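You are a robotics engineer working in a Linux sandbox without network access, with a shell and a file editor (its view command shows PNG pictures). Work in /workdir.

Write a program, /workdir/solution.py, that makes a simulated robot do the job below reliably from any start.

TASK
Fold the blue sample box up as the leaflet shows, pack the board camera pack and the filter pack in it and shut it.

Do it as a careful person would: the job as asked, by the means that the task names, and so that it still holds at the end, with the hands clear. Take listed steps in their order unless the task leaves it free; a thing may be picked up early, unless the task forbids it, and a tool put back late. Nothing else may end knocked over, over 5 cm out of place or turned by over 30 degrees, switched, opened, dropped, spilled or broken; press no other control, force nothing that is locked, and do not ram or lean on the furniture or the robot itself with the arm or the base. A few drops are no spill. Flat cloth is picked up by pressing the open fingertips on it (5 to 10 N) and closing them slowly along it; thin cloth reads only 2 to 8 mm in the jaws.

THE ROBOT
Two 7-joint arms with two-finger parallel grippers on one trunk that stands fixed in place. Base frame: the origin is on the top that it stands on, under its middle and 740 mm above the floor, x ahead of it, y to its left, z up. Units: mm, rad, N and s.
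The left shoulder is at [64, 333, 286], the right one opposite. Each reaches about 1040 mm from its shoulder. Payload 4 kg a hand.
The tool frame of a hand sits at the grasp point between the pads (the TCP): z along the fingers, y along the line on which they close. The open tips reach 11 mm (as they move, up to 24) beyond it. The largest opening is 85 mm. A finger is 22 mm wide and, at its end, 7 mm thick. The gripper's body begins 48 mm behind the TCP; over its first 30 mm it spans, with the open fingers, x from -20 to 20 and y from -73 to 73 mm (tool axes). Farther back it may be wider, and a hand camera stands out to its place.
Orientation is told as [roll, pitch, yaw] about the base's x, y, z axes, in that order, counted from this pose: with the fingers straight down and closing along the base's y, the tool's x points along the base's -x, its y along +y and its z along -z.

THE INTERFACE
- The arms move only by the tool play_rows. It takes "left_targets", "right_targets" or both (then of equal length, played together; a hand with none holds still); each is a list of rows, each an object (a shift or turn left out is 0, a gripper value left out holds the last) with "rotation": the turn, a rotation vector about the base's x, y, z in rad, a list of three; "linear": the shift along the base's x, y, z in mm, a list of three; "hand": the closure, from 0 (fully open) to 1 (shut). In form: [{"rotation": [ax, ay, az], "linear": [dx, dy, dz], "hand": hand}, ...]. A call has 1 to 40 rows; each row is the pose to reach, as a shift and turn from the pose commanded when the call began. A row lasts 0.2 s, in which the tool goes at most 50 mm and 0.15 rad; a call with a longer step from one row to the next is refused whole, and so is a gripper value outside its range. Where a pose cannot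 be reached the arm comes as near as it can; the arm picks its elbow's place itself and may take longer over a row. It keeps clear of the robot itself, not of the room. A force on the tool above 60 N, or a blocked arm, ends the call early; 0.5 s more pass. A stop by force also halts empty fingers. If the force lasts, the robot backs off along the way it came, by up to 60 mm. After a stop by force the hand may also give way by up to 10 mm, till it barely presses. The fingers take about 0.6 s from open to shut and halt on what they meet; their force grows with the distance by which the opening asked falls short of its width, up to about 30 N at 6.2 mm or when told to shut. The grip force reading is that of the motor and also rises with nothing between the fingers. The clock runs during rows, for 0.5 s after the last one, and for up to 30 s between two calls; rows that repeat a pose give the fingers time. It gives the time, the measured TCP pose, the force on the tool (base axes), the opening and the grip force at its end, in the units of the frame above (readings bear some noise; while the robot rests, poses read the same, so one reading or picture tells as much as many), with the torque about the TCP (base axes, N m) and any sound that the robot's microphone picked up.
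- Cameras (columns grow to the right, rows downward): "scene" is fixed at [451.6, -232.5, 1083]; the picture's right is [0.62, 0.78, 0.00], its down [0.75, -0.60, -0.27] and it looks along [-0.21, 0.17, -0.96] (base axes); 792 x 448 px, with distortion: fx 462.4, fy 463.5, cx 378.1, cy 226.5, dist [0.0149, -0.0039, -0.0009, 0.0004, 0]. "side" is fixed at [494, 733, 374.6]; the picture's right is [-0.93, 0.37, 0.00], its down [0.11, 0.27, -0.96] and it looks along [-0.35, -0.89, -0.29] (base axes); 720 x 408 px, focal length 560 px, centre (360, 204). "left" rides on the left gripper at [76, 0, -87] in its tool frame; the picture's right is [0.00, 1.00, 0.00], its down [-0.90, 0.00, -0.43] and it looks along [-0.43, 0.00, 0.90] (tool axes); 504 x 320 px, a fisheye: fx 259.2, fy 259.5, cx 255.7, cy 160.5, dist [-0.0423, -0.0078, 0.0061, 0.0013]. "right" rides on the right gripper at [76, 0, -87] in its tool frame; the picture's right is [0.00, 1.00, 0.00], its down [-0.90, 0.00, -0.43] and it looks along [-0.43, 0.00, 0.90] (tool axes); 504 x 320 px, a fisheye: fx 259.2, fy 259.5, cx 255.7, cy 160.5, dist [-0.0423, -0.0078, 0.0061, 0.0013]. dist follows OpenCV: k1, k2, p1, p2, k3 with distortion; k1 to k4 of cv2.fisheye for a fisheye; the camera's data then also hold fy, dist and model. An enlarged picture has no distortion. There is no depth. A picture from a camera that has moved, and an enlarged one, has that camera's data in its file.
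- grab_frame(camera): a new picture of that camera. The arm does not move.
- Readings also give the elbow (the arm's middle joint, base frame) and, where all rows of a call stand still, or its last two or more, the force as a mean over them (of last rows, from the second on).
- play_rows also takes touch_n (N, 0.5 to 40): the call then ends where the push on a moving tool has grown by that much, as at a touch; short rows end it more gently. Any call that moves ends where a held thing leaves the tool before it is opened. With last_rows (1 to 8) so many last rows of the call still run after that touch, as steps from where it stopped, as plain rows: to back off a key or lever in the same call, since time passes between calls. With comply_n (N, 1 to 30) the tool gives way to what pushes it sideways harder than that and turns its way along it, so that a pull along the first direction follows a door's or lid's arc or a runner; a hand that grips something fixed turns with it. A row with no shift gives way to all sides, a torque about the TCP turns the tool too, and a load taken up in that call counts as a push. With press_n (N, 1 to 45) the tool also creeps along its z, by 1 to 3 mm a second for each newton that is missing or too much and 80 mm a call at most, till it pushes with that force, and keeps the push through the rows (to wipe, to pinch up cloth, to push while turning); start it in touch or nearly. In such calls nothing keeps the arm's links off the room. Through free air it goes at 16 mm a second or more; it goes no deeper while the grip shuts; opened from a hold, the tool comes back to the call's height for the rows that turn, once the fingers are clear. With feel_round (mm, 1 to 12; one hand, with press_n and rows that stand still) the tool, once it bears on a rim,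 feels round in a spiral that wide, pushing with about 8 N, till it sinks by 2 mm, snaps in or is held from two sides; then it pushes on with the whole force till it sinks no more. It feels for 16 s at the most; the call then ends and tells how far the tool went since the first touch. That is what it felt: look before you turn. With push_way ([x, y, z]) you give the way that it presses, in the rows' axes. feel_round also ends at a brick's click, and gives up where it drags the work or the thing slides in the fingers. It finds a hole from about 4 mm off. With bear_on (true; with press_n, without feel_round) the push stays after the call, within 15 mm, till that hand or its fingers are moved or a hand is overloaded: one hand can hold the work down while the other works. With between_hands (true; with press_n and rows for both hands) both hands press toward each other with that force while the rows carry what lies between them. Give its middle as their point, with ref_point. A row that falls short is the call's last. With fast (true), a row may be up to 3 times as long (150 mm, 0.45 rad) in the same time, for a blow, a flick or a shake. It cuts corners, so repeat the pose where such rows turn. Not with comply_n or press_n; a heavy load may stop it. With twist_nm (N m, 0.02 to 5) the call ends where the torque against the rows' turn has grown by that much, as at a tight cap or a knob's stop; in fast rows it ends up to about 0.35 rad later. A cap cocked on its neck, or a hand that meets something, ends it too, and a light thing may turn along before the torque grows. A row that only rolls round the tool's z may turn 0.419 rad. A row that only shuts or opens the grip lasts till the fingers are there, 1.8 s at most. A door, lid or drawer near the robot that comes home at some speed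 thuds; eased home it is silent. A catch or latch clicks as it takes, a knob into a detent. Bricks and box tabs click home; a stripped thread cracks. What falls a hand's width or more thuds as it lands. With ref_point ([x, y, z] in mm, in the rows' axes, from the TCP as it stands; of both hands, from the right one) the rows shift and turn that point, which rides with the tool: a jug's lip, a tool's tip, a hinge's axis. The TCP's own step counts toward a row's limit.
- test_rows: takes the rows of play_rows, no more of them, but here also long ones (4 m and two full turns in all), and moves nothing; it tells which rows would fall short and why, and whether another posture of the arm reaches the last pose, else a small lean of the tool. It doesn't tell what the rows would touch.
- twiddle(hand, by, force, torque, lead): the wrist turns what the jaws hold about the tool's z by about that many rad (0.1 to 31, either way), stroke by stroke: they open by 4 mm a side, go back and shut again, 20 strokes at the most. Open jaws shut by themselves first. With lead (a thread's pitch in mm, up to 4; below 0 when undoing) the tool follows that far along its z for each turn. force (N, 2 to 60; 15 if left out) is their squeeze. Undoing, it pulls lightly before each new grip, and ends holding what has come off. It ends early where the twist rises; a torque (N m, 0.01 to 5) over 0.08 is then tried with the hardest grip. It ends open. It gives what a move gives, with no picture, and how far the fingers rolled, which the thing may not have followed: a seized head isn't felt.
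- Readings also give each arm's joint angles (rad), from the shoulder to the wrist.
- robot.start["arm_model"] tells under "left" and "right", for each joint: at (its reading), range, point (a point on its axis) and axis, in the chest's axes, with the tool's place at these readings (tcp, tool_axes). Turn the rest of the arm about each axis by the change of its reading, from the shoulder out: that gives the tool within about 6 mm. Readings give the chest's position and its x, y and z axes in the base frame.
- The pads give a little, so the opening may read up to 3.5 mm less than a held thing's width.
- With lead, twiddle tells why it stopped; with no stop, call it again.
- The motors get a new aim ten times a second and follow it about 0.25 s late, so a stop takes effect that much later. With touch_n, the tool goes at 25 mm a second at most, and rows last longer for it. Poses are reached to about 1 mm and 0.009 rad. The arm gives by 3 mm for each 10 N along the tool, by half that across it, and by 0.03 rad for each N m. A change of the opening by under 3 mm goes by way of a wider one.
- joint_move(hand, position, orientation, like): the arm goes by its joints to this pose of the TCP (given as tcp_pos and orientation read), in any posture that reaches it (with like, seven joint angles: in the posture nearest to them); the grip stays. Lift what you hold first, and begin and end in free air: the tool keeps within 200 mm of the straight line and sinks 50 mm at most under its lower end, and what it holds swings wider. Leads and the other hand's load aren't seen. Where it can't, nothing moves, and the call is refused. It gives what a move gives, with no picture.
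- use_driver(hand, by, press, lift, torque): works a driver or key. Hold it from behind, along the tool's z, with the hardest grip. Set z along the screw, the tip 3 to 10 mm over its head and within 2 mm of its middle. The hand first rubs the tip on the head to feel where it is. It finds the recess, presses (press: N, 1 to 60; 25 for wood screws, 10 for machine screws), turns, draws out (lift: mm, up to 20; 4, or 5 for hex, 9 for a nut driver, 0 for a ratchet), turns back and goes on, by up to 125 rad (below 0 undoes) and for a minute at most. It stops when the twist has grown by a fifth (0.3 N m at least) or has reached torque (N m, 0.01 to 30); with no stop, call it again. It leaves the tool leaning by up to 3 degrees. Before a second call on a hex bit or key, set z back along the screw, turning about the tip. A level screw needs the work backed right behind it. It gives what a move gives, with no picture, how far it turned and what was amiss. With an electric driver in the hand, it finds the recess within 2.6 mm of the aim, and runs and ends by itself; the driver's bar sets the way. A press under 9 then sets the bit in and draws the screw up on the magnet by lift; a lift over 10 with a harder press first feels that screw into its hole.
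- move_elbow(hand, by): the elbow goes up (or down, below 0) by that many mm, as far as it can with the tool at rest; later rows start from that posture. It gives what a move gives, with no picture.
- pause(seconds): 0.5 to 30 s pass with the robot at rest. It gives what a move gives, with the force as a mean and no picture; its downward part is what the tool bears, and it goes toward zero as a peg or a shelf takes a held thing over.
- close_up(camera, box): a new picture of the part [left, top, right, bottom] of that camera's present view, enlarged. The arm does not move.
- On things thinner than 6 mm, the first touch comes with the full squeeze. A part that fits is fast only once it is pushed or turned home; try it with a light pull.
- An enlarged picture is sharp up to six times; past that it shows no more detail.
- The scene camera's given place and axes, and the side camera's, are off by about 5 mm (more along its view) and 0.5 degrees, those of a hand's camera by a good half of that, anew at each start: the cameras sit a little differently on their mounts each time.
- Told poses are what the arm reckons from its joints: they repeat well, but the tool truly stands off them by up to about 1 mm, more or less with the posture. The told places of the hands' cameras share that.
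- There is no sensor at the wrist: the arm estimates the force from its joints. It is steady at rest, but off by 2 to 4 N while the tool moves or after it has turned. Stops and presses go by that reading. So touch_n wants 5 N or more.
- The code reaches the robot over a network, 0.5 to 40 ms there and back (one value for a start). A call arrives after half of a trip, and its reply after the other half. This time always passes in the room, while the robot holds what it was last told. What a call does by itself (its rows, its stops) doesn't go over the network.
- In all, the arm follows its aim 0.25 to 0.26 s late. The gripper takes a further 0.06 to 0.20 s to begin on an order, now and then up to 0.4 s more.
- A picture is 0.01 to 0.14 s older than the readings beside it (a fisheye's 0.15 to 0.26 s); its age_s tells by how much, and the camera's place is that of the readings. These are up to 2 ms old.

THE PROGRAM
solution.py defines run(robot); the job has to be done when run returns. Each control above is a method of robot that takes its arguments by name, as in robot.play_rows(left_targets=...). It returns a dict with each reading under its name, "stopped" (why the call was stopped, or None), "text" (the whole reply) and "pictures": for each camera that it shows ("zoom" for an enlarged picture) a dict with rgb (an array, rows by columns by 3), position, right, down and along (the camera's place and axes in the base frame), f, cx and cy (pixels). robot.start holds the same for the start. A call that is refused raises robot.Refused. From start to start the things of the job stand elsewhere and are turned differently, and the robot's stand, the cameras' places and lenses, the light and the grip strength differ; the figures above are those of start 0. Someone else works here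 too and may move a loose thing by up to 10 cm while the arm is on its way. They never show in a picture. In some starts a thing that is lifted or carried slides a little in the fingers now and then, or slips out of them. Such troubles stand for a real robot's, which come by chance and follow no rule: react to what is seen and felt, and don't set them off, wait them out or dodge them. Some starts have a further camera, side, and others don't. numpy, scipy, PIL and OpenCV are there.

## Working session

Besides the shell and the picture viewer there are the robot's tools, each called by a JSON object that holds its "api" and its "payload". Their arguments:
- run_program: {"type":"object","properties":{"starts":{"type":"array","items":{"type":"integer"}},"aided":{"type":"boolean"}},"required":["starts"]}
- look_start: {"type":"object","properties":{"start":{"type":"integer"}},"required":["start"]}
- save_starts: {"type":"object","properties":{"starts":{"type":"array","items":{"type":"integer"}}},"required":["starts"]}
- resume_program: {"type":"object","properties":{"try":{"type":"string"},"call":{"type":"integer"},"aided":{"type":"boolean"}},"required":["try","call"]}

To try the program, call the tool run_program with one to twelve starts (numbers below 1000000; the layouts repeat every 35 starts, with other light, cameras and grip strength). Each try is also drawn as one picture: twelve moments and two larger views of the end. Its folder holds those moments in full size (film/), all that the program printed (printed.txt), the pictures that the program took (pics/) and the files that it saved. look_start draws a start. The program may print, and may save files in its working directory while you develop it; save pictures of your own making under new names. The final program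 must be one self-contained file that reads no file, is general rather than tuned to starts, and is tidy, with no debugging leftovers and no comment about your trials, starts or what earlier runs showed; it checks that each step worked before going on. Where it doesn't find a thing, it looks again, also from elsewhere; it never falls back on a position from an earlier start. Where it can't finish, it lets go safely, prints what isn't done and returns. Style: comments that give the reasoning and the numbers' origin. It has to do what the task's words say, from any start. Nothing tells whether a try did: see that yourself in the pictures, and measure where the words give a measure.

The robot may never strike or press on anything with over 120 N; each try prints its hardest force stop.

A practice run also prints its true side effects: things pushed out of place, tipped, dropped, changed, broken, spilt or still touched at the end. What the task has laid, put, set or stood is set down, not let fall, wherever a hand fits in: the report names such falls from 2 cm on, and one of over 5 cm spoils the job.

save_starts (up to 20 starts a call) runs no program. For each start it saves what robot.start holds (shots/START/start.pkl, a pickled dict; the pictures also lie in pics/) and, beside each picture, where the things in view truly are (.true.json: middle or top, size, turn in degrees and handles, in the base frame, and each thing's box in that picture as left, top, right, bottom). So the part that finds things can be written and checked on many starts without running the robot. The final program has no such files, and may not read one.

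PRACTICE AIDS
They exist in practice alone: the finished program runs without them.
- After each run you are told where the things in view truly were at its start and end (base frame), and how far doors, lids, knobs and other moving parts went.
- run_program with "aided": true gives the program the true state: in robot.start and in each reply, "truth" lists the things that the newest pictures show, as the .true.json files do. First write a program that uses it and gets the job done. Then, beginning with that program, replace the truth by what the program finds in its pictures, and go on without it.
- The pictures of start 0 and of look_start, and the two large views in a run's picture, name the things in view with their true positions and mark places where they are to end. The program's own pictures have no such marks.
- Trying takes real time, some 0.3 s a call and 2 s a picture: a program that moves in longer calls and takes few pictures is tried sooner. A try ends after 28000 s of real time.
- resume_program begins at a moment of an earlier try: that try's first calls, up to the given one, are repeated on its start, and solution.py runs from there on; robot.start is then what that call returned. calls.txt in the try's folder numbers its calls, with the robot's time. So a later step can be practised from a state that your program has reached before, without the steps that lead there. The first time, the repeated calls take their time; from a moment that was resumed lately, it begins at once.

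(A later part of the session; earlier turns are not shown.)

```bash
cd /workdir/dev; cat src/1_geo.py src/3_arms.py
```

```text
"""Fold the blue sample box as its leaflet shows, pack the two packs and shut it.

Lengths are in mm, angles in degrees, forces in N.  Most moves are written in the
box frame: origin on the table under the middle of the box's floor, x along its
long side, y toward the lid, z up.  The box is folded with its lid toward the
robot, so the box's +x side (side = +1) is the left arm's and -x the right arm's.

Creased card springs back to about 0.6 of the angle at which it was held for a
few seconds, so whatever has to stand square by itself is first folded to 150.
"""
import time
from functools import partial

import cv2
import numpy as np
from scipy.optimize import least_squares, minimize
from scipy.spatial.transform import Rotation

X, Y, Z = np.eye(3)
HAND = {1: "left", -1: "right"}


class Trouble(Exception):
    """A step did not come out as it should."""


class OutOfReach(Trouble):
    """An arm fell short of a pose."""


# ------------------------------------------------------------------ geometry

def vec(*values):
    return np.array(values, float)


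def unit(v):
    return np.asarray(v, float) / np.linalg.norm(v)


def sin(angle):
    return np.sin(np.radians(angle))


def cos(angle):
    return np.cos(np.radians(angle))


def tan(angle):
    return np.tan(np.radians(angle))


def wrap(angle):
    return (angle + 180) % 360 - 180


def heading(v):
    return np.degrees(np.arctan2(v[1], v[0]))


def rot(axis, angle):
    return Rotation.from_rotvec(axis * np.radians(angle)).as_matrix()


def rotvec(matrix):
    return Rotation.from_matrix(matrix).as_rotvec()


class Place:
    """Where a thing stands on the table: its middle and its turn."""

    def __init__(self, x, y, yaw):
        self.middle = vec(x, y, 0)
        self.yaw = wrap(yaw)
        self.axes = rot(Z, yaw)

    def world(self, points):
        return np.asarray(points, float) @ self.axes.T + self.middle

    def local(self, points):
        return (np.asarray(points, float) - self.middle) @ self.axes

    def numbers(self):
        return vec(self.middle[0], self.middle[1], self.yaw)

    def near(self, other, distance, angle):
        return (np.linalg.norm(self.middle - other.middle) < distance
                and abs(wrap(self.yaw - other.yaw)) < angle)


# ----------------------------------------------------------------- the blank
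# The die cut of this kind of box, measured on enlarged pictures.  The card is
# 3 thick and its creases lie in its middle plane.

HALF_CARD = 1.5
HALF_LENGTH, HALF_DEPTH = 88, 54        # of the floor, to its creases
WALL = 61                               # front and back wall, crease to crease
LID = 104.5
RIM = 64                                # top of a rolled side wall
EAR_CREASE, WING_CREASE = 85, 77


def rectangle(x0, x1, y0, y1):
    return [(x0, y0), (x1, y0), (x1, y1), (x0, y1)]


def mirrored(half):
    return half + [(-x, y) for x, y in reversed(half)]


class Panel:
    """One panel of the blank, with points every 4 mm round its flat outline."""

    def __init__(self, parent, outline, crease, axis):
        self.parent, self.crease, self.axis = parent, vec(*crease, HALF_CARD), axis
        corners = np.array(outline, float)
        turning = np.sign(cv2.contourArea(corners.astype(np.float32), True))
        points, normals = [], []
        for a, b in zip(corners, np.roll(corners, -1, 0)):
            count = max(1, round(np.linalg.norm(b - a) / 4))
            along = unit(b - a)
            for k in range(count):
                points.append([*(a + (b - a) * (k + .5) / count), HALF_CARD])
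                normals.append(turning * vec(along[1], -along[0], 0))
        self.points, self.normals = np.array(points), np.array(normals)


def die_cut():
    ear = [(85, 56.5), (130, 56.5), (134.5, 61), (134.5, 97), (109, 111.5), (85, 113)]
    wing = [(77, 117.5), (100, 127), (109, 135), (115, 143), (128.5, 160), (128.5, 194),
            (77, 212.5)]
    inner = [(156, 51), (214.3, 48.3), (214.3, 38), (217.5, 36), (217.5, 20), (214.3, 18)]
    inner += [(x, -y) for x, y in reversed(inner)]
    front = mirrored([(85.5, -54), (85.5, -115), (10.5, -115), (7.4, -107.6), (3, -105)])
    tuck = mirrored([(72.5, 219.5), (72.5, 256), (67, 269), (54.5, 274)])
    panels = {"floor": Panel(None, rectangle(-88, 88, -54, 54), (0, 0), X),
              "front": Panel("floor", front, (0, -54), -X),
              "back": Panel("floor", rectangle(-85.5, 85.5, 54, 115), (0, 54), X),
              "lid": Panel("back", rectangle(-78.5, 78.5, 115, 219.5), (0, 115), X),
              "tuck": Panel("lid", tuck, (0, 219.5), X)}
    for side in (1, -1):
        for name, parent, outline, crease in (
                ("front ear", "front", [(x, -y) for x, y in ear], EAR_CREASE),
                ("back ear", "back", ear, EAR_CREASE),
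                ("wing", "lid", wing, WING_CREASE),
                ("outer", "floor", rectangle(88, 149.5, -55.3, 55.3), 88),
                ("rim", ("outer", side), rectangle(149.5, 156, -51, 51), 149.5),
                ("inner", ("rim", side), inner, 156)):
            panels[name, side] = Panel(parent, [(side * x, y) for x, y in outline],
                                       (side * crease, 0), -side * Y)
    return panels


PANELS = die_cut()
OUTLINE = np.vstack([panel.points[::3] for panel in PANELS.values()])


def panel_frame(name, folds):
    """Turn and shift that take a panel from the flat blank to its folded place."""
    panel = PANELS[name]
    if panel.parent is None:
        return np.eye(3), np.zeros(3)
    turn, shift = panel_frame(panel.parent, folds)
    own = rot(panel.axis, folds.get(name, 0))
    return turn @ own, turn @ (panel.crease - own @ panel.crease) + shift


def hangs_on(name, other):
    return name is not None and (name == other or hangs_on(PANELS[name].parent, other))


def cut_edge(name):
    """The points of a panel's outline that lie on no crease."""
    points = PANELS[name].points
    others = np.vstack([panel.points for other, panel in PANELS.items() if other != name])
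    return points[np.linalg.norm(points[:, None] - others, axis=2).min(1) > 2.5]


def is_steady(name, folds):
    """Whether a panel's place is certain: it lies flat or is locked at 90."""
    if name is None:
        return True
    return folds.get(name, 0) in (0, 90) and is_steady(PANELS[name].parent, folds)


class Pack:
    """A pack and the print on its top: title, dark dot, blue stripe with a logo."""

    WIDTH = 48

    def __init__(self, name, length, height, ground, dot_y, dot_radius):
        self.name, self.length, self.height = name, length, height
        self.place = None
        self.out_of_reach = []          # grips that the arms could not take where it lies
        x, y = np.meshgrid(np.arange(.25, length, .5) - length / 2, np.arange(-23.75, 24, .5))
        top = np.ones(x.shape + (3,), np.float32) * np.float32(ground)
        top[(abs(y - 14.7) < 2.7) & (abs(x) < .41 * length)] *= .65
        top[np.hypot(x, y - dot_y) < dot_radius] = (55, 55, 55)
        top[y < -11] = (55, 85, 135)
        top[(abs(y + 17.5) < 3.5) & (abs(x) < .24 * length)] = (135, 160, 195)
        inside = np.s_[3:-2:3, 3:-2:3]
        self.points = np.c_[x[inside].ravel(), y[inside].ravel()]
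        self.colours = cv2.GaussianBlur(top, (0, 0), 3)[inside].reshape(-1, 3)
        self.yellow = ground[0] > 2 * ground[2]


def the_packs():
    return [Pack("board camera pack", 70, 19, (231, 226, 216), -2, 8),
            Pack("filter pack", 56, 18, (204, 163, 37), 0, 6.3)]


# ------------------------------------------------------------------ the arms

SIDE = {"left": 1, "right": -1}
SHOULDER = {"left": vec(60, 330, 286), "right": vec(60, -330, 286)}
WRIST = 309.5                           # from the wrist's centre to the TCP
OPEN = 85


def tool(camera_toward, lean_x=0, lean_y=0):
    """Axes of a hand that points down, its wrist leaning toward +x and +y."""
    z = -unit([tan(lean_x), tan(lean_y), 1])
    x = rot(Z, camera_toward) @ X
    x = unit(x - z * (x @ z))
    return np.stack([x, np.cross(z, x), z], 1)


def side_tool(side, camera_toward, lean_out=0, lean_y=0):
    """The same for either side of the box: 0 has the camera outward, -90 to the front."""
    return tool(camera_toward if side > 0 else 180 - camera_toward, side * lean_out, lean_y)


def tip_length(opening):
    """The fingertips swing on 57 mm links: 11 past the TCP when open, 24 when shut."""
    return np.sqrt(57.15 ** 2 - (opening / 2 - 6) ** 2) - 32.83


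def closure(opening):
    return float(np.clip(1 - opening / 85.3, 0, 1))


def at_tips(tips, axes, opening):
    """A waypoint (TCP, axes, opening) from the point midway between the fingertips."""
    return np.asarray(tips, float) - axes[:, 2] * tip_length(opening), axes, opening


def backed(waypoint, distance):
    """The waypoint drawn back along the fingers."""
    return waypoint[0] - distance * waypoint[1][:, 2], *waypoint[1:]


def shifted(waypoint, shift):
    return waypoint[0] + shift, *waypoint[1:]


def turned(waypoint, pivot, turn):
    return pivot + turn @ (waypoint[0] - pivot), turn @ waypoint[1], *waypoint[2:]


def tilt_and_spin(hand, position, axes):
    """A tilt vector and a spin about the vertical (rad) that give these axes.

    The last joint's stop lies where the camera points at the arm's own shoulder,
    so the spin is counted from the opposite way.  The folding poses come close to
    that stop from the arm's outer side, so the count runs 20 degrees farther there.
    """
    normal = np.cross(-Z, axes[:, 2])
    size = np.linalg.norm(normal)
    tilt = normal * np.arctan2(size, -axes[2, 2]) / max(size, 1e-12)
    upright = Rotation.from_rotvec(-tilt).as_matrix() @ axes
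    outward = heading(position - WRIST * axes[:, 2] - SHOULDER[hand]) + 20 * SIDE[hand]
    return np.r_[tilt, np.radians(outward + wrap(heading(upright[:, 0]) - outward))]


def between(hand, start, end):
    """How tilt and spin change from one waypoint to the next, keeping off the joint's stop."""
    change = tilt_and_spin(hand, *end[:2]) - tilt_and_spin(hand, *start[:2])
    short = np.radians(wrap(np.degrees(change[3])))
    if abs(short) < .8:
        change[3] = short
    return change


# Balls round a hand, in its tool frame: fingers, links, palm, camera, its bracket, wrist.
HAND_BALLS = np.array([(0, 35, 0, 18), (0, -35, 0, 18), (0, 42, -60, 28), (0, -42, -60, 28),
                       (0, 0, -110, 40), (76, 0, -95, 30), (-52, 0, -112, 26), (40, 0, -168, 45),
                       (0, 0, -190, 47), (0, 0, -250, 47), (0, 0, -310, 50)], float)
# Posts of the robot itself: the mast's foot, the mast, the two arm bases.
POSTS = [(vec(0, 0, 0), vec(0, 0, 70), 68), (vec(0, 0, 100), vec(-60, 0, 600), 30),
         (vec(60, 330, 0), vec(60, 330, 290), 52), (vec(60, -330, 0), vec(60, -330, 290), 52)]
# A leaflet that stands ahead leans back at 36 degrees from about this far out.
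LEAFLET_FOOT = 340


def room(hand, waypoint, leaflet_ahead=False):
    """By how much a pose keeps clear of the robot and of the elbow's limit."""
    position, axes = waypoint[:2]
    wrist = position - WRIST * axes[:, 2]
    balls = position + HAND_BALLS[:, :3] @ axes.T
    # With the elbow fully bent the wrist is 243 from the shoulder.  Far across the
    # middle, the hand would meet the other arm.
    gaps = [np.linalg.norm(wrist - SHOULDER[hand]) - 250, SIDE[hand] * wrist[1] + 260]
    for foot, head, radius in POSTS:
        share = np.clip((balls - foot) @ (head - foot) / np.sum((head - foot) ** 2), 0, 1)
        distance = np.linalg.norm(balls - foot - share[:, None] * (head - foot), axis=1)
        gaps.append((distance - HAND_BALLS[:, 3]).min() - radius)
    # The arm itself passes over the line from the shoulder to the wrist, and the mast is at -45.
    arm, mast = (wrist - SHOULDER[hand])[:2], vec(-45, 0) - SHOULDER[hand][:2]
    gaps.append(np.linalg.norm(mast - np.clip(mast @ arm / (arm @ arm), 0, 1) * arm) - 80)
    if leaflet_ahead:
        depth = (LEAFLET_FOOT - balls[:, 0]) * cos(36) + balls[:, 2] * sin(36)
        gaps.append((depth - HAND_BALLS[:, 3]).min())
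    spin = np.degrees(tilt_and_spin(hand, position, axes)[3])
    gaps.append(168 - abs(wrap(spin - heading(wrist - SHOULDER[hand]))))
    return min(gaps)


class Arms:
    """Moves by waypoints (TCP, axes, opening) in the base frame."""

    LEVEL = np.diag([-1., 1, -1])       # the axes at which the orientation reads zero

    def __init__(self, robot):
        self.robot, self.readings = robot, dict(robot.start)
        self.aim = {hand: self.pose(hand) for hand in SHOULDER}
        self.holds = {}                 # hand: least opening while it still has its thing
        self.pressing = set()
        self.clicks = 0

    def pose(self, hand):
        axes = Rotation.from_euler("xyz", self.readings[hand + "_orientation"]).as_matrix()
        return np.array(self.readings[hand + "_tcp_pos"], float), axes @ self.LEVEL

    def opening(self, hand):
        return self.readings[hand + "_opening"]

    def force(self, hand):
        return np.array(self.readings[hand + "_ft_force"], float)

    def joints(self, hand):
        return np.degrees(self.readings[hand + "_joint angles"])

    def take(self, reply):
        self.readings.update(reply)
        self.clicks += sum(line.count("click") for line in reply["text"].splitlines()
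                           if line.startswith("heard"))
        return reply

    def wait(self, seconds):
        self.take(self.robot.pause(seconds=seconds))
        self.check_holds()

    def reset_posture(self, hand, waypoint):
        """By the joints to a pose ahead of the shoulder, with the elbow up."""
        orientation = Rotation.from_matrix(waypoint[1] @ self.LEVEL).as_euler("xyz")
        try:
            self.take(self.robot.joint_move(hand=hand, position=waypoint[0].tolist(),
                                            orientation=orientation.tolist(),
                                            like=[-.2, .2, 0, 1.8, 0, 1.3, .2]))
        except self.robot.Refused:
            pass                        # it goes on in the posture that it has
        self.aim[hand] = self.pose(hand)

    def raise_elbow(self, hand):
        try:
            self.take(self.robot.move_elbow(hand=hand, by=200))
        except self.robot.Refused:
            pass                        # it is as high as it gets
        self.aim[hand] = self.pose(hand)

    def check_holds(self):
        for hand, least in list(self.holds.items()):
            if self.opening(hand) < least:
                del self.holds[hand]
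                raise Trouble(f"the {hand} hand lost its hold")

    def here(self, hand):
        """The waypoint from which the hand's next rows are counted."""
        if hand in self.pressing:
            self.aim[hand] = self.pose(hand)
        return *self.aim[hand][:2], None

    def rows(self, ways, speed):
        """Cut equally long lists of waypoints into rows of 0.2 s."""
        rows, last = {hand: [] for hand in ways}, {hand: self.here(hand) for hand in ways}
        for ends in zip(*ways.values()):
            ends = dict(zip(ways, ends))
            changes = {hand: between(hand, last[hand], ends[hand]) for hand in ways}
            count = int(np.ceil(max(1, *(
                max(np.linalg.norm(ends[hand][0] - last[hand][0]) / (.2 * speed),
                    np.linalg.norm(changes[hand]) / .135) - 1e-6 for hand in ways))))
            for hand, end in ends.items():
                start = tilt_and_spin(hand, *last[hand][:2])
                for share in np.arange(1, count + 1) / count:
                    state = start + share * changes[hand]
                    axes = Rotation.from_rotvec(state[:3]).as_matrix() @ tool(np.degrees(state[3]))
                    rows[hand].append((last[hand][0] + share * (end[0] - last[hand][0]), axes, end[2]))
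            last = ends
        return rows

    def play(self, rows, options):
        targets = {}
        for hand, own in rows.items():
            position, axes = self.aim[hand][:2]
            targets[hand + "_targets"] = [
                {"linear": (row[0] - position).tolist(), "rotation": rotvec(row[1] @ axes.T).tolist(),
                 **({} if row[2] is None else {"hand": closure(row[2])})} for row in own]
        reply = self.take(self.robot.play_rows(**targets, **options))
        if "press_n" in options:
            self.pressing |= set(rows)
        for hand in SHOULDER:
            if reply["stopped"] or hand + " hand out of reach" in reply["text"] or (
                    hand in rows and "press_n" in options):
                self.aim[hand] = self.pose(hand)
            elif hand in rows:
                self.aim[hand] = rows[hand][-1]
        return reply

    def ease(self, hand):
        """End a press.  The arm gives 0.3 for each N, so its true aim lay that much deeper."""
        lifted = shifted(self.here(hand), (5 + .35 * np.linalg.norm(self.force(hand))) * Z)
        self.play({hand: [lifted] * 2}, {})
        self.pressing.remove(hand)
        self.aim[hand] = self.pose(hand)

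    def move_both(self, ways, speed=200, **options):
        """Play the waypoints.  Returns whether a touch ended them."""
        if "press_n" not in options:
            for hand in self.pressing & set(ways):
                self.ease(hand)
        rows, restarts = self.rows(ways, speed), 0
        first = next(iter(rows))
        while rows[first]:
            part = {hand: own[:40] for hand, own in rows.items()}
            reply = self.play(part, options)
            self.check_holds()
            if not reply["stopped"]:
                rows = {hand: own[40:] for hand, own in rows.items()}
            elif "as much as was asked" in reply["text"]:
                return True
            elif "left the tool" in reply["text"] and restarts < 4:
                # Card that only leant on a finger ends a call this way too: go on from there.
                restarts += 1
                done = int(reply["text"].split("stopped in row")[1].split()[0])
                rest = {hand: own[max(0, done - 1):] or own[-1:] for hand, own in rows.items()}
                rows = self.rows(rest, 240)
            else:
                raise Trouble(f"a move was stopped: {reply['stopped']}")
        for hand, way in ways.items():
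            if "press_n" not in options and np.linalg.norm(self.aim[hand][0] - way[-1][0]) > 12:
                raise OutOfReach(f"the {hand} hand cannot reach its place")
        return False

    def move(self, hand, *waypoints, **options):
        return self.move_both({hand: waypoints}, **options)

    def shift(self, hand, shift, **options):
        return self.move(hand, shifted(self.here(hand), shift), **options)

    def set_jaws(self, hand, opening):
        self.holds.pop(hand, None)
        self.move(hand, (*self.here(hand)[:2], opening))

    def grasp(self, hand, least, most, what):
        self.set_jaws(hand, 0)
        if not least <= self.opening(hand) <= most:
            raise Trouble(f"the {hand} hand did not get hold of {what}")
        self.holds[hand] = least

    def touch(self, hand, way, what):
        """The force of a moving arm reads up to 4 off, so 6 is the lightest sure touch."""
        if not self.shift(hand, way, touch_n=6):
            raise Trouble(f"the {hand} hand did not feel {what}")

    def reach_in(self, hand, grip, what):
        """The last way to a grip, by feel: the thing may have been moved since it was seen."""
        if self.move(hand, grip, touch_n=10) and np.linalg.norm(self.here(hand)[0] - grip[0]) > 5:
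            raise Trouble(f"a finger of the {hand} hand ran into {what}")

    def press(self, hand, force, way=-Z):
        """Bear down from a touch and stay so while the other hand works."""
        self.move(hand, *[self.here(hand)] * 7, press_n=force, bear_on=True,
                  push_way=unit(way).tolist())
```

```bash
cd /workdir/dev; cat src/4_job.py
```

```text
# ------------------------------------------------------------------- the job

def behind(crease, flat, angle, length, overlap, axes):
    """Shut fingertips that hold a flap at this angle from behind.

    flat is the way from the crease in which the flap lay.  The finger meets the
    flap's edge overlap above its tip or, past upright, its face that far from the edge.
    """
    along = flat * cos(angle) + Z * sin(angle)
    outward = flat * sin(angle) - Z * cos(angle)
    corner = axes[:, :2] @ (np.sign(np.round(flat @ axes[:, :2], 3)) * (11, 7))
    half = flat * (corner @ flat) + Z * corner[2]
    up = -axes[:, 2]
    contact = length * along - overlap * up if up @ outward < 0 else (length - overlap) * along
    return crease + HALF_CARD * outward + half + contact


def finger_offset(normal, axes):
    """From a flap's middle plane to the middle of the shut fingertips that lean on it."""
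    return HALF_CARD + 11 * abs(normal @ axes[:, 0]) + 7 * abs(normal @ axes[:, 1])


def interpolate(table, key):
    return [np.interp(key, table[:, 0], column) for column in table.T[1:]]


# How a shut hand pushes ears and wings round their upright creases while its links and
# camera keep clear of the walls and the lid.  Columns: flap's angle, distance from
# the crease, height of the tips, camera toward, lean outward, lean toward the lid.
EAR_PUSH = {1: np.array([(-16, 48, 30, 0, 30, -35), (20, 46, 28, 0, 28, -33),
                         (60, 40, 20, -30, 20, -27), (100, 36, 15, -60, 12, -22),
                         (160, 36, 15, -90, 8, -22)], float),
            -1: np.array([(-16, 38, 28, 0, 0, -8), (40, 38, 28, -30, 0, -6),
                          (100, 36, 28, -70, 3, -5), (160, 36, 28, -90, 5, -5)], float)}
WING_PUSH = np.array([(20, 44, 54, 0, 14, -3), (50, 42, 50, 0, 24, -12), (90, 38, 40, 0, 28, -22),
                      (120, 34, 34, -20, 20, -28), (170, 34, 34, -30, 12, -28)], float)

EARS = {1: "back ear", -1: "front ear"}
BACK_CREASE = vec(0, HALF_DEPTH, HALF_CARD)
FRONT_CREASE = vec(0, -HALF_DEPTH, HALF_CARD)


def tuck_crease(rise, back=91):
    """The tuck's crease when the lid rises from the back wall at this angle (0 is shut)."""
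    return BACK_CREASE + rot(X, back - 90) @ vec(0, 0, WALL) + LID * vec(0, -cos(rise), sin(rise))


def astride(rise, tuck, lean, opening, depth=None):
    """Fingertips with the back one on the lid and the front one on the tuck, and their axes."""
    to_lid = 90 - rise - lean
    to_tuck = 180 - tuck - to_lid
    leaning = rot(X, lean)
    corner = tuck_crease(rise) + rot(X, (to_lid - to_tuck) / 2) @ leaning @ Z * (
        HALF_CARD / sin((to_lid + to_tuck) / 2))
    depth = depth or opening / (tan(to_lid) + tan(to_tuck))
    return corner + leaning @ vec(0, depth * tan(to_lid) - opening / 2, -depth), leaning @ tool(180)


# The flat blank rubs on the table evenly: its centre of friction and radius of gyration.
FRICTION_CENTRE, GYRATION = vec(0, 55, 0), 135
FLAT_PLACE = Place(210, 0, 90)          # where both hands reach the front wall
WALL_PLACE = Place(230, 0, 90)          # a finger fits between the front wall and a leaflet ahead
WORK_PLACE = Place(250, 0, 90)          # the upright lid clears the mast, the floor the table's edge
LOW = 14                                # packs are carried this high, so that a slip does no harm


def waiting_pose(hand, x, y):
    """Leaning out keeps the upper arm off the vertical, where the shoulder would swing round."""
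    return vec(x, SIDE[hand] * y, 245), tool(0, 10), OPEN


class Job:
    def __init__(self, robot):
        self.robot, self.arms = robot, Arms(robot)
        self.mounts = {camera: np.zeros(6) for camera in ("scene", "left", "right")}
        self.packs = the_packs()
        self.box = None
        self.folds = {}                 # the panels' expected angles; only 0 and 90 are certain
        self.clicks_before = {}         # side: the clicks heard before that wall was begun
        self.walls_held = {}            # hand: the normal of the wall that it took last
        self.leaflet_ahead = False
        self.table = None               # the stretch of x that is sure to be table
        self.failed_seats = []          # (hand, position) where a hand could not touch down
        self.retries = 0                # of the step in hand

    # ---- small moves

    def on_box(self, tips, axes, opening=0):
        """A waypoint from fingertips and axes in the box frame."""
        return at_tips(self.box.world(tips), self.box.axes @ axes, opening)

    def rest(self, *hands):
        self.wait_at({hand: waiting_pose(hand, 360, 420) for hand in hands})

    def hover(self, *hands):
        """Ahead of the upright lid, with the whole tray in the camera's view."""
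        self.wait_at({hand: waiting_pose(hand, 320, 150) for hand in hands})

    def wait_at(self, poses):
        """Go to these poses, and take the chance to bring the elbows back up.

        An elbow drifts from move to move till a joint meets its stop.  When it is up,
        the third joint reads zero; the second is negative if the shoulder has swung round.
        """
        arms = self.arms
        ways = {hand: [pose] for hand, pose in poses.items()
                if np.linalg.norm(arms.here(hand)[0] - pose[0]) > 3}
        if ways:
            arms.move_both(ways, speed=240)
        for hand, pose in poses.items():
            joints = arms.joints(hand)
            if joints[1] < 0 or abs(joints[2]) > 100:
                arms.move(hand, waiting_pose(hand, 400, 420), speed=240)
                arms.reset_posture(hand, waiting_pose(hand, 400, 420))
                arms.move(hand, pose, speed=240)
            elif abs(joints[2]) > 30:
                arms.raise_elbow(hand)

    def let_go(self, hand, opening=None, distance=90):
        """Open and draw back along the fingers, if the hand is down at the work."""
        arms = self.arms
        if arms.here(hand)[0][2] > 230:
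            return
        if hand not in arms.pressing:
            arms.set_jaws(hand, opening or min(OPEN, arms.opening(hand) + 25))
        else:
            arms.ease(hand)
        arms.move(hand, backed(arms.here(hand), distance))

    def withdraw(self, hand):
        """Set down or let go of whatever the hand has, and go up and away."""
        arms = self.arms
        if arms.holds.pop(hand, 0) > 40:                # a pack
            arms.shift(hand, (25 - arms.here(hand)[0][2]) * Z, touch_n=10)
        self.let_go(hand)
        position, axes, _ = arms.here(hand)
        if position[2] < 230:           # the upright lid ends 221 over the table
            arms.move(hand, (vec(*position[:2], 250), axes, None))
        self.rest(hand)

    def back_off(self):
        for hand in sorted(SHOULDER, key=lambda hand: hand in self.arms.holds):
            try:
                self.withdraw(hand)
            except (Trouble, self.robot.Refused) as trouble:
                print("While backing off,", trouble)
                if self.arms.here(hand)[0][2] > 200:    # in free air the joints find a way round
                    self.arms.reset_posture(hand, waiting_pose(hand, 400, 420))

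    def grasp_wall(self, hand, normal):
        """Single card reads 3 in the jaws, a rolled side wall 9 to 10."""
        least, most = (7, 13) if normal[0] else (1.5, 6)
        self.arms.grasp(hand, least, most, "a wall of the box")
        self.walls_held[hand] = normal

    def pin(self, hand, tips, axes, force, *before):
        """Hold the card down with shut fingertips."""
        self.arms.move(hand, *before, self.on_box(vec(*tips) + 8 * Z, axes))
        self.arms.touch(hand, -18 * Z, "the card")
        self.arms.press(hand, force)

    def carry(self, hand, goal, speed=100):
        """Slide the box, which this hand holds by a wall, to another place."""
        start, held = self.box, self.arms.here(hand)
        turn = wrap(goal.yaw - start.yaw)
        way = [shifted(turned(held, start.middle, rot(Z, share * turn)),
                       share * (goal.middle - start.middle))
               for share in np.linspace(0, 1, 2 + int(abs(turn) / 10))[1:]]
        self.arms.move(hand, *way, speed=speed)
        self.box = goal

    def hold(self, side, place, grasp):
        """Have this side's hand hold the box at a place.  Returns the other hand's view of it."""
        arms, hand, other = self.arms, HAND[side], HAND[-side]
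        if hand not in arms.holds:
            if not arms.holds and not arms.pressing:
                self.measure(*SHOULDER)
            self.hover(hand)
            grasp()
        self.let_go(other)
        self.carry(hand, place)
        return self.measure(other)[0]

    # ---- looking

    def look(self, *cameras):
        time.sleep(.3)                  # a hand camera's picture is up to 0.26 s old
        return [View(camera, self.arms.take(self.robot.grab_frame(camera=camera))["pictures"][camera],
                     self.mounts[camera]) for camera in cameras]

    def locate(self, views, calibrate=False):
        """Find the box in these views: close to where it should be and, if it is loose, farther off."""
        walls = [normal for hand, normal in self.walls_held.items() if hand in self.arms.holds]
        known = (self.box, walls[0]) if walls else None
        # The flat blank shows many more edges than the folded box, and so do its false fits.
        enough, fits = 10 if self.folds else 50, []
        for span, turn_span in ((15, 5), (120, 30)):
            guess = search_box(views, self.folds, self.box, span, 0 if walls else turn_span)
            fits.append(fit_box(views, self.folds, guess, known, calibrate))
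            if fits[-1][1] > (enough if self.arms.holds or self.arms.pressing else 130):
                break
        place, firmness, mounts = max(fits, key=lambda fit: fit[1])
        if firmness > enough:
            self.box = place
            self.mounts.update(mounts)
        return firmness > enough

    def measure(self, *hands):
        """Measure the box's place from these free hands, and from elsewhere if need be."""
        expected = self.box
        self.hover(*hands)
        views = self.look(*hands)
        if not self.locate(views):
            hand, side = hands[0], SIDE[hands[0]]
            self.arms.move(hand, (vec(320, side * 230, 260), tool(side * 50, 5, side * 12), OPEN))
            views += self.look(hand, "scene")
            self.hover(hand)
            # A hand that holds the box hides much of it, but also knows where it has put it.
            if not self.locate(views) and not self.arms.holds:
                raise Trouble("the box is not to be seen")
        if (self.arms.holds or self.arms.pressing) and not self.box.near(expected, 10, 4):
            raise Trouble("the box has shifted under the hand that holds it")
        return views

    def fold_seen(self, view, name):
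        return fold_angle(view, self.box, self.folds, name)

    def check_folds(self, hand, least, what, *names):
        """A picture tells a fold to about 8 degrees."""
        view = self.measure(hand)[0]
        if any(self.fold_seen(view, name) < least for name in names):
            raise Trouble(f"{what} sprang back too far")

    def take_posture(self):
        """Up from wherever the hands stand, then to a posture with the elbows up."""
        arms = self.arms
        arms.move_both({hand: [(vec(*arms.here(hand)[0][:2], 370), arms.here(hand)[1], OPEN)]
                        for hand in SHOULDER})
        for hand in sorted(SHOULDER, key=lambda hand: -abs(arms.here(hand)[0][1])):
            arms.reset_posture(hand, shifted(waiting_pose(hand, 400, 420), 100 * Z))
        self.rest(*SHOULDER)

    def survey(self):
        """Find the blank and the packs, and fit the cameras' mounts on the blank's outline."""
        self.take_posture()
        views = self.look("scene", "left", "right")
        self.hover(*SHOULDER)
        views += self.look("left", "right")
        for chosen in (views[:1], views):
            self.box = search_box(chosen, {}, Place(170, 0, 0), 280, 180)
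            if self.locate(views, calibrate=True):
                break
        else:
            raise Trouble("the blank is not to be seen")
        # The leaflet stands beyond the blank's lid.
        self.leaflet_ahead = self.box.yaw < 0
        # The table bears the mast's foot and the blank, and the folding needs it out to 320.
        reach = self.box.world(OUTLINE)[:, 0]
        self.table = min(reach.min(), -60), max(reach.max() - 15, 320)
        for pack in self.packs:
            self.seek(pack, views)

    def calibrate(self):
        """Two views from each hand, a quarter turn apart, tell its camera's mount from the box's place."""
        arms = self.arms
        arms.move_both({hand: [(vec(280, side * 170, 210), tool(side * 90, 10), OPEN)]
                        for side, hand in HAND.items()})
        views = self.look("left", "right")
        arms.move_both({hand: [(vec(280, side * 110, 180), tool(0, 5), OPEN)]
                        for side, hand in HAND.items()})
        views += self.look("left", "right")
        if not self.locate(views, calibrate=True):
            raise Trouble("the blank is not to be seen")

    def spot(self, pack, views, z=0, xs=(-120, 480), ys=(-760, 760)):
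        """Whether the pack shows in these views; other things match its print by under 0.78."""
        found = [find_pack(view, pack, z + pack.height, xs, ys) for view in views]
        place, match = max(found, key=lambda item: item[1])
        if match > .82:
            pack.place = place
        return match > .82

    def seek(self, pack, views=()):
        """Look for the pack in these views, then from one place after another."""
        if views and self.spot(pack, views):
            return
        self.rest(*SHOULDER)
        if self.spot(pack, self.look("scene", "left", "right")):
            return
        for position, toward, lean in (((240, 170, 270), 0, 10), ((260, 540, 270), 0, 10),
                                       ((300, 330, 270), -60, 0)):
            self.arms.move_both({hand: [(vec(*position) * vec(1, side, 1), tool(side * toward, lean), OPEN)]
                                 for side, hand in HAND.items()})
            if self.spot(pack, self.look("left", "right", "scene")):
                self.rest(*SHOULDER)
                return
        raise Trouble(f"the {pack.name} is not to be seen")

    # ---- the packs

    def pack_grip(self, pack, place, quarter, lean, z=0):
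        """The grip on a pack, the wrist leaning along its long (quarter 0, 2) or short side."""
        axes = rot(Z, place.yaw + 90 * quarter) @ tool(0, lean)
        width = pack.length if quarter % 2 else pack.WIDTH
        # The lower corner of the fingertips stays 5 over the ground, the pads' middle on the pack's.
        tips = place.middle + (z + 5 + 11 * sin(lean)) * Z + axes[:, 2] * vec(6, 6, 0)
        return at_tips(tips, axes, width)[0], axes, min(OPEN, width + 30)

    def carrying_way(self, hand, pack, goal, quarter, lean):
        """Low over the table, first out from between the robot's posts, then across."""
        start = pack.place
        corner = vec(max(start.middle[0], goal.middle[0]), start.middle[1], 0)
        grips = [self.pack_grip(pack, place, quarter, lean) for place in (start, goal)]
        turn = np.degrees(between(hand, *grips)[3])
        turn += wrap(goal.yaw - start.yaw - turn)
        way = []
        for share in np.linspace(0, 1, 13):
            middle = [np.interp(share, (0, .5, 1), values)
                      for values in zip(start.middle, corner, goal.middle)]
            place = Place(*middle[:2], start.yaw + share * turn)
            way.append((*self.pack_grip(pack, place, quarter, lean, LOW)[:2], None))
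        return way

    def plan_pick(self, pack, goals, grips, least=5):
        """The hand, grip and goal with most room on the way, or None if none has the least."""
        plans = []
        for hand in SHOULDER:
            for quarter, lean in grips:
                if (hand, quarter, lean) in pack.out_of_reach:
                    continue
                grip = self.pack_grip(pack, pack.place, quarter, lean)
                for rank, middle in enumerate(goals):
                    # It ends with its long side along x.
                    for toward in ((90, -90) if quarter % 2 else (0,)):
                        goal = Place(*middle, toward - 90 * quarter)
                        way = self.carrying_way(hand, pack, goal, quarter, lean)
                        gap = min(room(hand, waypoint, self.leaflet_ahead)
                                  for waypoint in [grip, backed(grip, 110)] + way)
                        if gap > least:
                            score = min(gap, 30) - lean / 2 - 10 * rank - 5 * (quarter % 2)
                            plans.append((score, hand, quarter, lean, goal))
        return max(plans, key=lambda plan: plan[0])[1:] if plans else None

    def pick(self, hand, pack, quarter, lean):
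        """Look at the pack from just above, and take it if it still lies there."""
        arms, planned, what = self.arms, pack.place, "the " + pack.name
        above = backed(self.pack_grip(pack, planned, quarter, lean), 110)
        self.rest(HAND[-SIDE[hand]])
        try:
            arms.move(hand, (vec(max(above[0][0], 240), above[0][1], 240), *above[1:]), above)
            x, y = planned.middle[:2]
            seen = self.spot(pack, self.look(hand), 0, (x - 130, x + 130), (y - 130, y + 130))
            if not seen or not pack.place.near(planned, 25, 15):
                raise Trouble(f"{what} has been moved")
            grip = self.pack_grip(pack, pack.place, quarter, lean)
            arms.move(hand, backed(grip, 35))
            arms.reach_in(hand, grip, what)
        except OutOfReach:
            pack.out_of_reach.append((hand, quarter, lean))
            raise
        width = pack.length if quarter % 2 else pack.WIDTH
        arms.grasp(hand, width - 6, width + 3, what)
        pack.out_of_reach = []

    def in_the_way(self, pack):
        """Whether it lies where the blank, its flaps or the hands will pass."""
        x, y = pack.place.middle[:2]
        near_blank = np.linalg.norm(self.box.world(OUTLINE) - pack.place.middle, axis=1).min() < 45
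        return near_blank or abs(y) < (355 if x > 130 else 290)

    def free_spots(self, pack):
        """Places beside the work, clear of the blank and of the other pack, nearest first."""
        things = [self.box.world(OUTLINE)] + [other.place.middle[None] for other in self.packs
                                              if other is not pack and other.place]
        gaps = [50, 100]
        spots = [(x, side * y) for side in (1, -1) for x, y in ((245, 372), (170, 400), (245, 470))
                 if y < 420 or side * pack.place.middle[1] > 420 or side * self.box.middle[1] > 100]
        spots = [spot for spot in spots
                 if all(np.linalg.norm(thing[:, :2] - spot, axis=1).min() > gap
                        for thing, gap in zip(things, gaps))]
        spots.sort(key=lambda spot: np.linalg.norm(pack.place.middle[:2] - spot) + 150 * (spot[0] < 200))
        # If only the far hand can take it, that hand brings it to where the near one can.
        return spots[:3] + [(270, np.sign(pack.place.middle[1]) * 235)]

    def put_aside(self, pack):
        """Set a pack down beside the work, turned so that it can be taken for the box."""
        arms = self.arms
        grips = [(quarter, lean) for quarter in range(4) for lean in (10, 20, 30, 40)]
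        # The balls round the hand are generous, so in a corner a tight plan is worth a try.
        plan = (self.plan_pick(pack, self.free_spots(pack), grips)
                or self.plan_pick(pack, self.free_spots(pack), grips, -15))
        if plan is None:
            raise Trouble(f"no hand reaches the {pack.name}")
        hand, quarter, lean, goal = plan
        self.rest(hand)
        self.pick(hand, pack, quarter, lean)
        arms.move(hand, *self.carrying_way(hand, pack, goal, quarter, lean), speed=150)
        arms.shift(hand, -(LOW + 1) * Z, touch_n=10)
        arms.set_jaws(hand, min(OPEN, arms.opening(hand) + 25))
        self.withdraw(hand)
        self.seek(pack)

    def clear_table(self):
        for pack in self.packs:
            if self.retries:
                self.seek(pack)
            for _ in range(3):
                if self.in_the_way(pack):
                    self.put_aside(pack)
            if self.in_the_way(pack):
                raise Trouble(f"the {pack.name} still lies in the way")

    # ---- bringing the flat blank between the arms

    def plan_drag(self, shift):
        """Where two open fingertips can press on one panel and go most of this way."""
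        plans = []
        seats = [(0, 0, 90, 0), (0, 167, 90, 0), (0, 85, 90, 5), (0, 247, 90, 10), (0, -80, 90, 15)]
        seats += [(side * x, 0, 0, 10) for side in (1, -1) for x in (119, 185)]
        for x, y, across, cost in seats:
            for hand in SHOULDER:
                for toward in (across, across + 180):
                    for lean in (0, 15, 30):
                        # The finger's corner that bears on the card is to be on the seat.
                        axes = rot(Z, toward) @ tool(0, lean)
                        tips = vec(x, y, 3) - (11 * axes[:, 0] if lean else 0)
                        start = self.on_box(tips, axes, 70)
                        gaps = np.minimum.accumulate([
                            room(hand, shifted(start, share * shift), self.leaflet_ahead)
                            for share in np.linspace(0, 1, 11)])
                        steps = int((gaps > 8).sum()) - 1
                        if steps > 1 and all(self.can_enter(hand, shifted(start, share * shift))
                                             for share in (0, steps / 10)):
                            score = 20 * steps + min(gaps[steps], 30) - cost - lean / 3
                            plans.append((score, hand, start, shift * steps / 10))
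        if not plans:
            raise Trouble("no hand reaches the blank")
        return max(plans, key=lambda plan: plan[0])[1:]

    def entry(self, waypoint):
        """The way from the free room ahead of the robot down to 50 over a waypoint on the table."""
        above = shifted(waypoint, 50 * Z)
        outside = vec(np.clip(above[0][0], 220, 320), above[0][1], 200)
        return [shifted(above, share * (outside - above[0])) for share in np.linspace(1, 0, 5)]

    def can_enter(self, hand, waypoint):
        position, axes, opening = waypoint
        tips = [position + axes @ vec(0, way * opening / 2, tip_length(opening)) for way in (1, -1)]
        return (all(self.table[0] < tip[0] < self.table[1] for tip in tips)
                and all(room(hand, pose, self.leaflet_ahead) > 5 for pose in self.entry(waypoint))
                and all(np.linalg.norm(position - seat) > 40
                        for other, seat in self.failed_seats if other == hand))

    def approach(self, hand, waypoint):
        self.rest(HAND[-SIDE[hand]])
        try:
            self.arms.move(hand, *self.entry(waypoint), shifted(waypoint, 8 * Z))
            self.arms.touch(hand, -18 * Z, "the table")
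        except Trouble:
            self.failed_seats.append((hand, waypoint[0]))
            self.leave_table(hand)
            raise

    def drag(self, shift):
        """Card follows pressing fingertips by about five sixths of their way."""
        shift = shift * min(1, 170 / np.linalg.norm(shift))
        hand, start, stroke = self.plan_drag(shift * 1.2)
        arms, pressing = self.arms, {"press_n": 14, "push_way": [0, 0, -1]}
        self.approach(hand, start)
        arms.move(hand, *[arms.here(hand)] * 3, **pressing)
        arms.shift(hand, stroke, speed=120, **pressing)
        self.box = Place(*(self.box.middle + stroke / 1.2)[:2], self.box.yaw)
        self.leave_table(hand)

    def leave_table(self, hand):
        self.arms.move(hand, *self.entry(self.arms.here(hand))[::-1])

    def plan_turn(self, angle):
        """The push on an edge that turns the blank farthest toward this angle, or None.

        A push turns it about a point on the far side of its centre of friction,
        at the squared radius of gyration over the push's lever.
        """
        edges = [(vec(side * 190, end * 49.5, 0), -end * Y) for side in (1, -1) for end in (1, -1)]
        edges += [(vec(side * x, y, 0), -side * X) for side in (1, -1)
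                  for x, y in ((72.5, 242), (134.5, -80), (128.5, 177))]
        outline = self.box.world(OUTLINE)
        limit = max(LEAFLET_FOOT - 10, outline[:, 0].max() + 3) if self.leaflet_ahead else np.inf
        plans = []
        for point, inward in edges:
            lever = np.cross(point - FRICTION_CENTRE, inward)[2]
            if lever * angle < 0:
                continue
            pivot = self.box.world(FRICTION_CENTRE + np.cross(Z, inward) * GYRATION ** 2 / lever)
            for hand in SHOULDER:
                for quarter in range(4):
                    axes = tool(heading(inward) + 90 * quarter)
                    contact = self.on_box(point - inward * (7 if quarter % 2 else 11), axes)
                    way = [shifted(contact, -14 * self.box.axes @ inward)]
                    if not self.can_enter(hand, way[0]):
                        continue
                    for step in range(0, int(min(abs(angle), 70)) + 1, 5):
                        turn = rot(Z, np.sign(angle) * step)
                        waypoint = turned(contact, pivot, turn)
                        centre = pivot + turn @ (self.box.world(FRICTION_CENTRE) - pivot)
                        swept = pivot + (outline - pivot) @ turn.T
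                        if (room(hand, waypoint, self.leaflet_ahead) < 8
                                or not self.can_enter(hand, waypoint) or swept[:, 0].max() > limit
                                or centre[0] < 20 or abs(centre[1]) > 230
                                or any(np.linalg.norm(swept - pack.place.middle, axis=1).min() < 50
                                       for pack in self.packs if pack.place)):
                            break
                        way.append(waypoint)
                    turned_by = 5 * (len(way) - 2)
                    if turned_by >= 20:
                        turn = rot(Z, np.sign(angle) * turned_by)
                        after = Place(*(pivot + turn @ (self.box.middle - pivot))[:2],
                                      self.box.yaw + np.sign(angle) * turned_by)
                        plans.append((turned_by + abs(lever) / 20, hand, way, after))
        return max(plans, key=lambda plan: plan[0])[1:] if plans else None

    def push(self, hand, way, after):
        """The card is 3 thick, so the fingertips have to stay on the table as they push."""
        self.approach(hand, way[0])
        lowered = self.arms.here(hand)[0] - way[0][0]
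        self.arms.move(hand, *[shifted(waypoint, lowered * Z) for waypoint in way[1:]], speed=80,
                       press_n=6, push_way=[0, 0, -1])
        self.arms.shift(hand, unit(way[-2][0] - way[-1][0]) * 5 + 3 * Z)
        self.box = after
        self.leave_table(hand)

    def next_flat_move(self):
        """The next drag or push as (method, arguments), or None when the blank lies right."""
        angle = wrap(90 - self.box.yaw)
        shift = FLAT_PLACE.middle - self.box.middle
        if self.leaflet_ahead:
            shift[0] = min(shift[0], LEAFLET_FOOT - 28 - self.box.world(OUTLINE)[:, 0].max())
        if abs(angle) < 21:
            return (self.drag, [shift]) if np.linalg.norm(shift) > 22 else None
        plan = self.plan_turn(angle)
        if plan:
            return self.push, plan
        # No push has room: bring it to where it can spin, 240 being its radius.
        centre = self.box.world(FRICTION_CENTRE)
        if self.leaflet_ahead:
            shift = vec(LEAFLET_FOOT - 265, np.clip(centre[1], -60, 60), 0) - centre
        if np.linalg.norm(shift) < 20:
            shift = vec(0, -np.sign(centre[1]) * 100, 0)
        return self.drag, [shift]

    def square_up(self):
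        """Drag and turn the flat blank till it lies between the arms, its lid toward the robot."""
        for _ in range(14):
            self.measure(*SHOULDER)
            move = self.next_flat_move()
            if move is None:
                self.calibrate()
                if self.next_flat_move() is None:
                    return
                continue
            move[0](*move[1])
        raise Trouble("the blank could not be brought between the arms")
```

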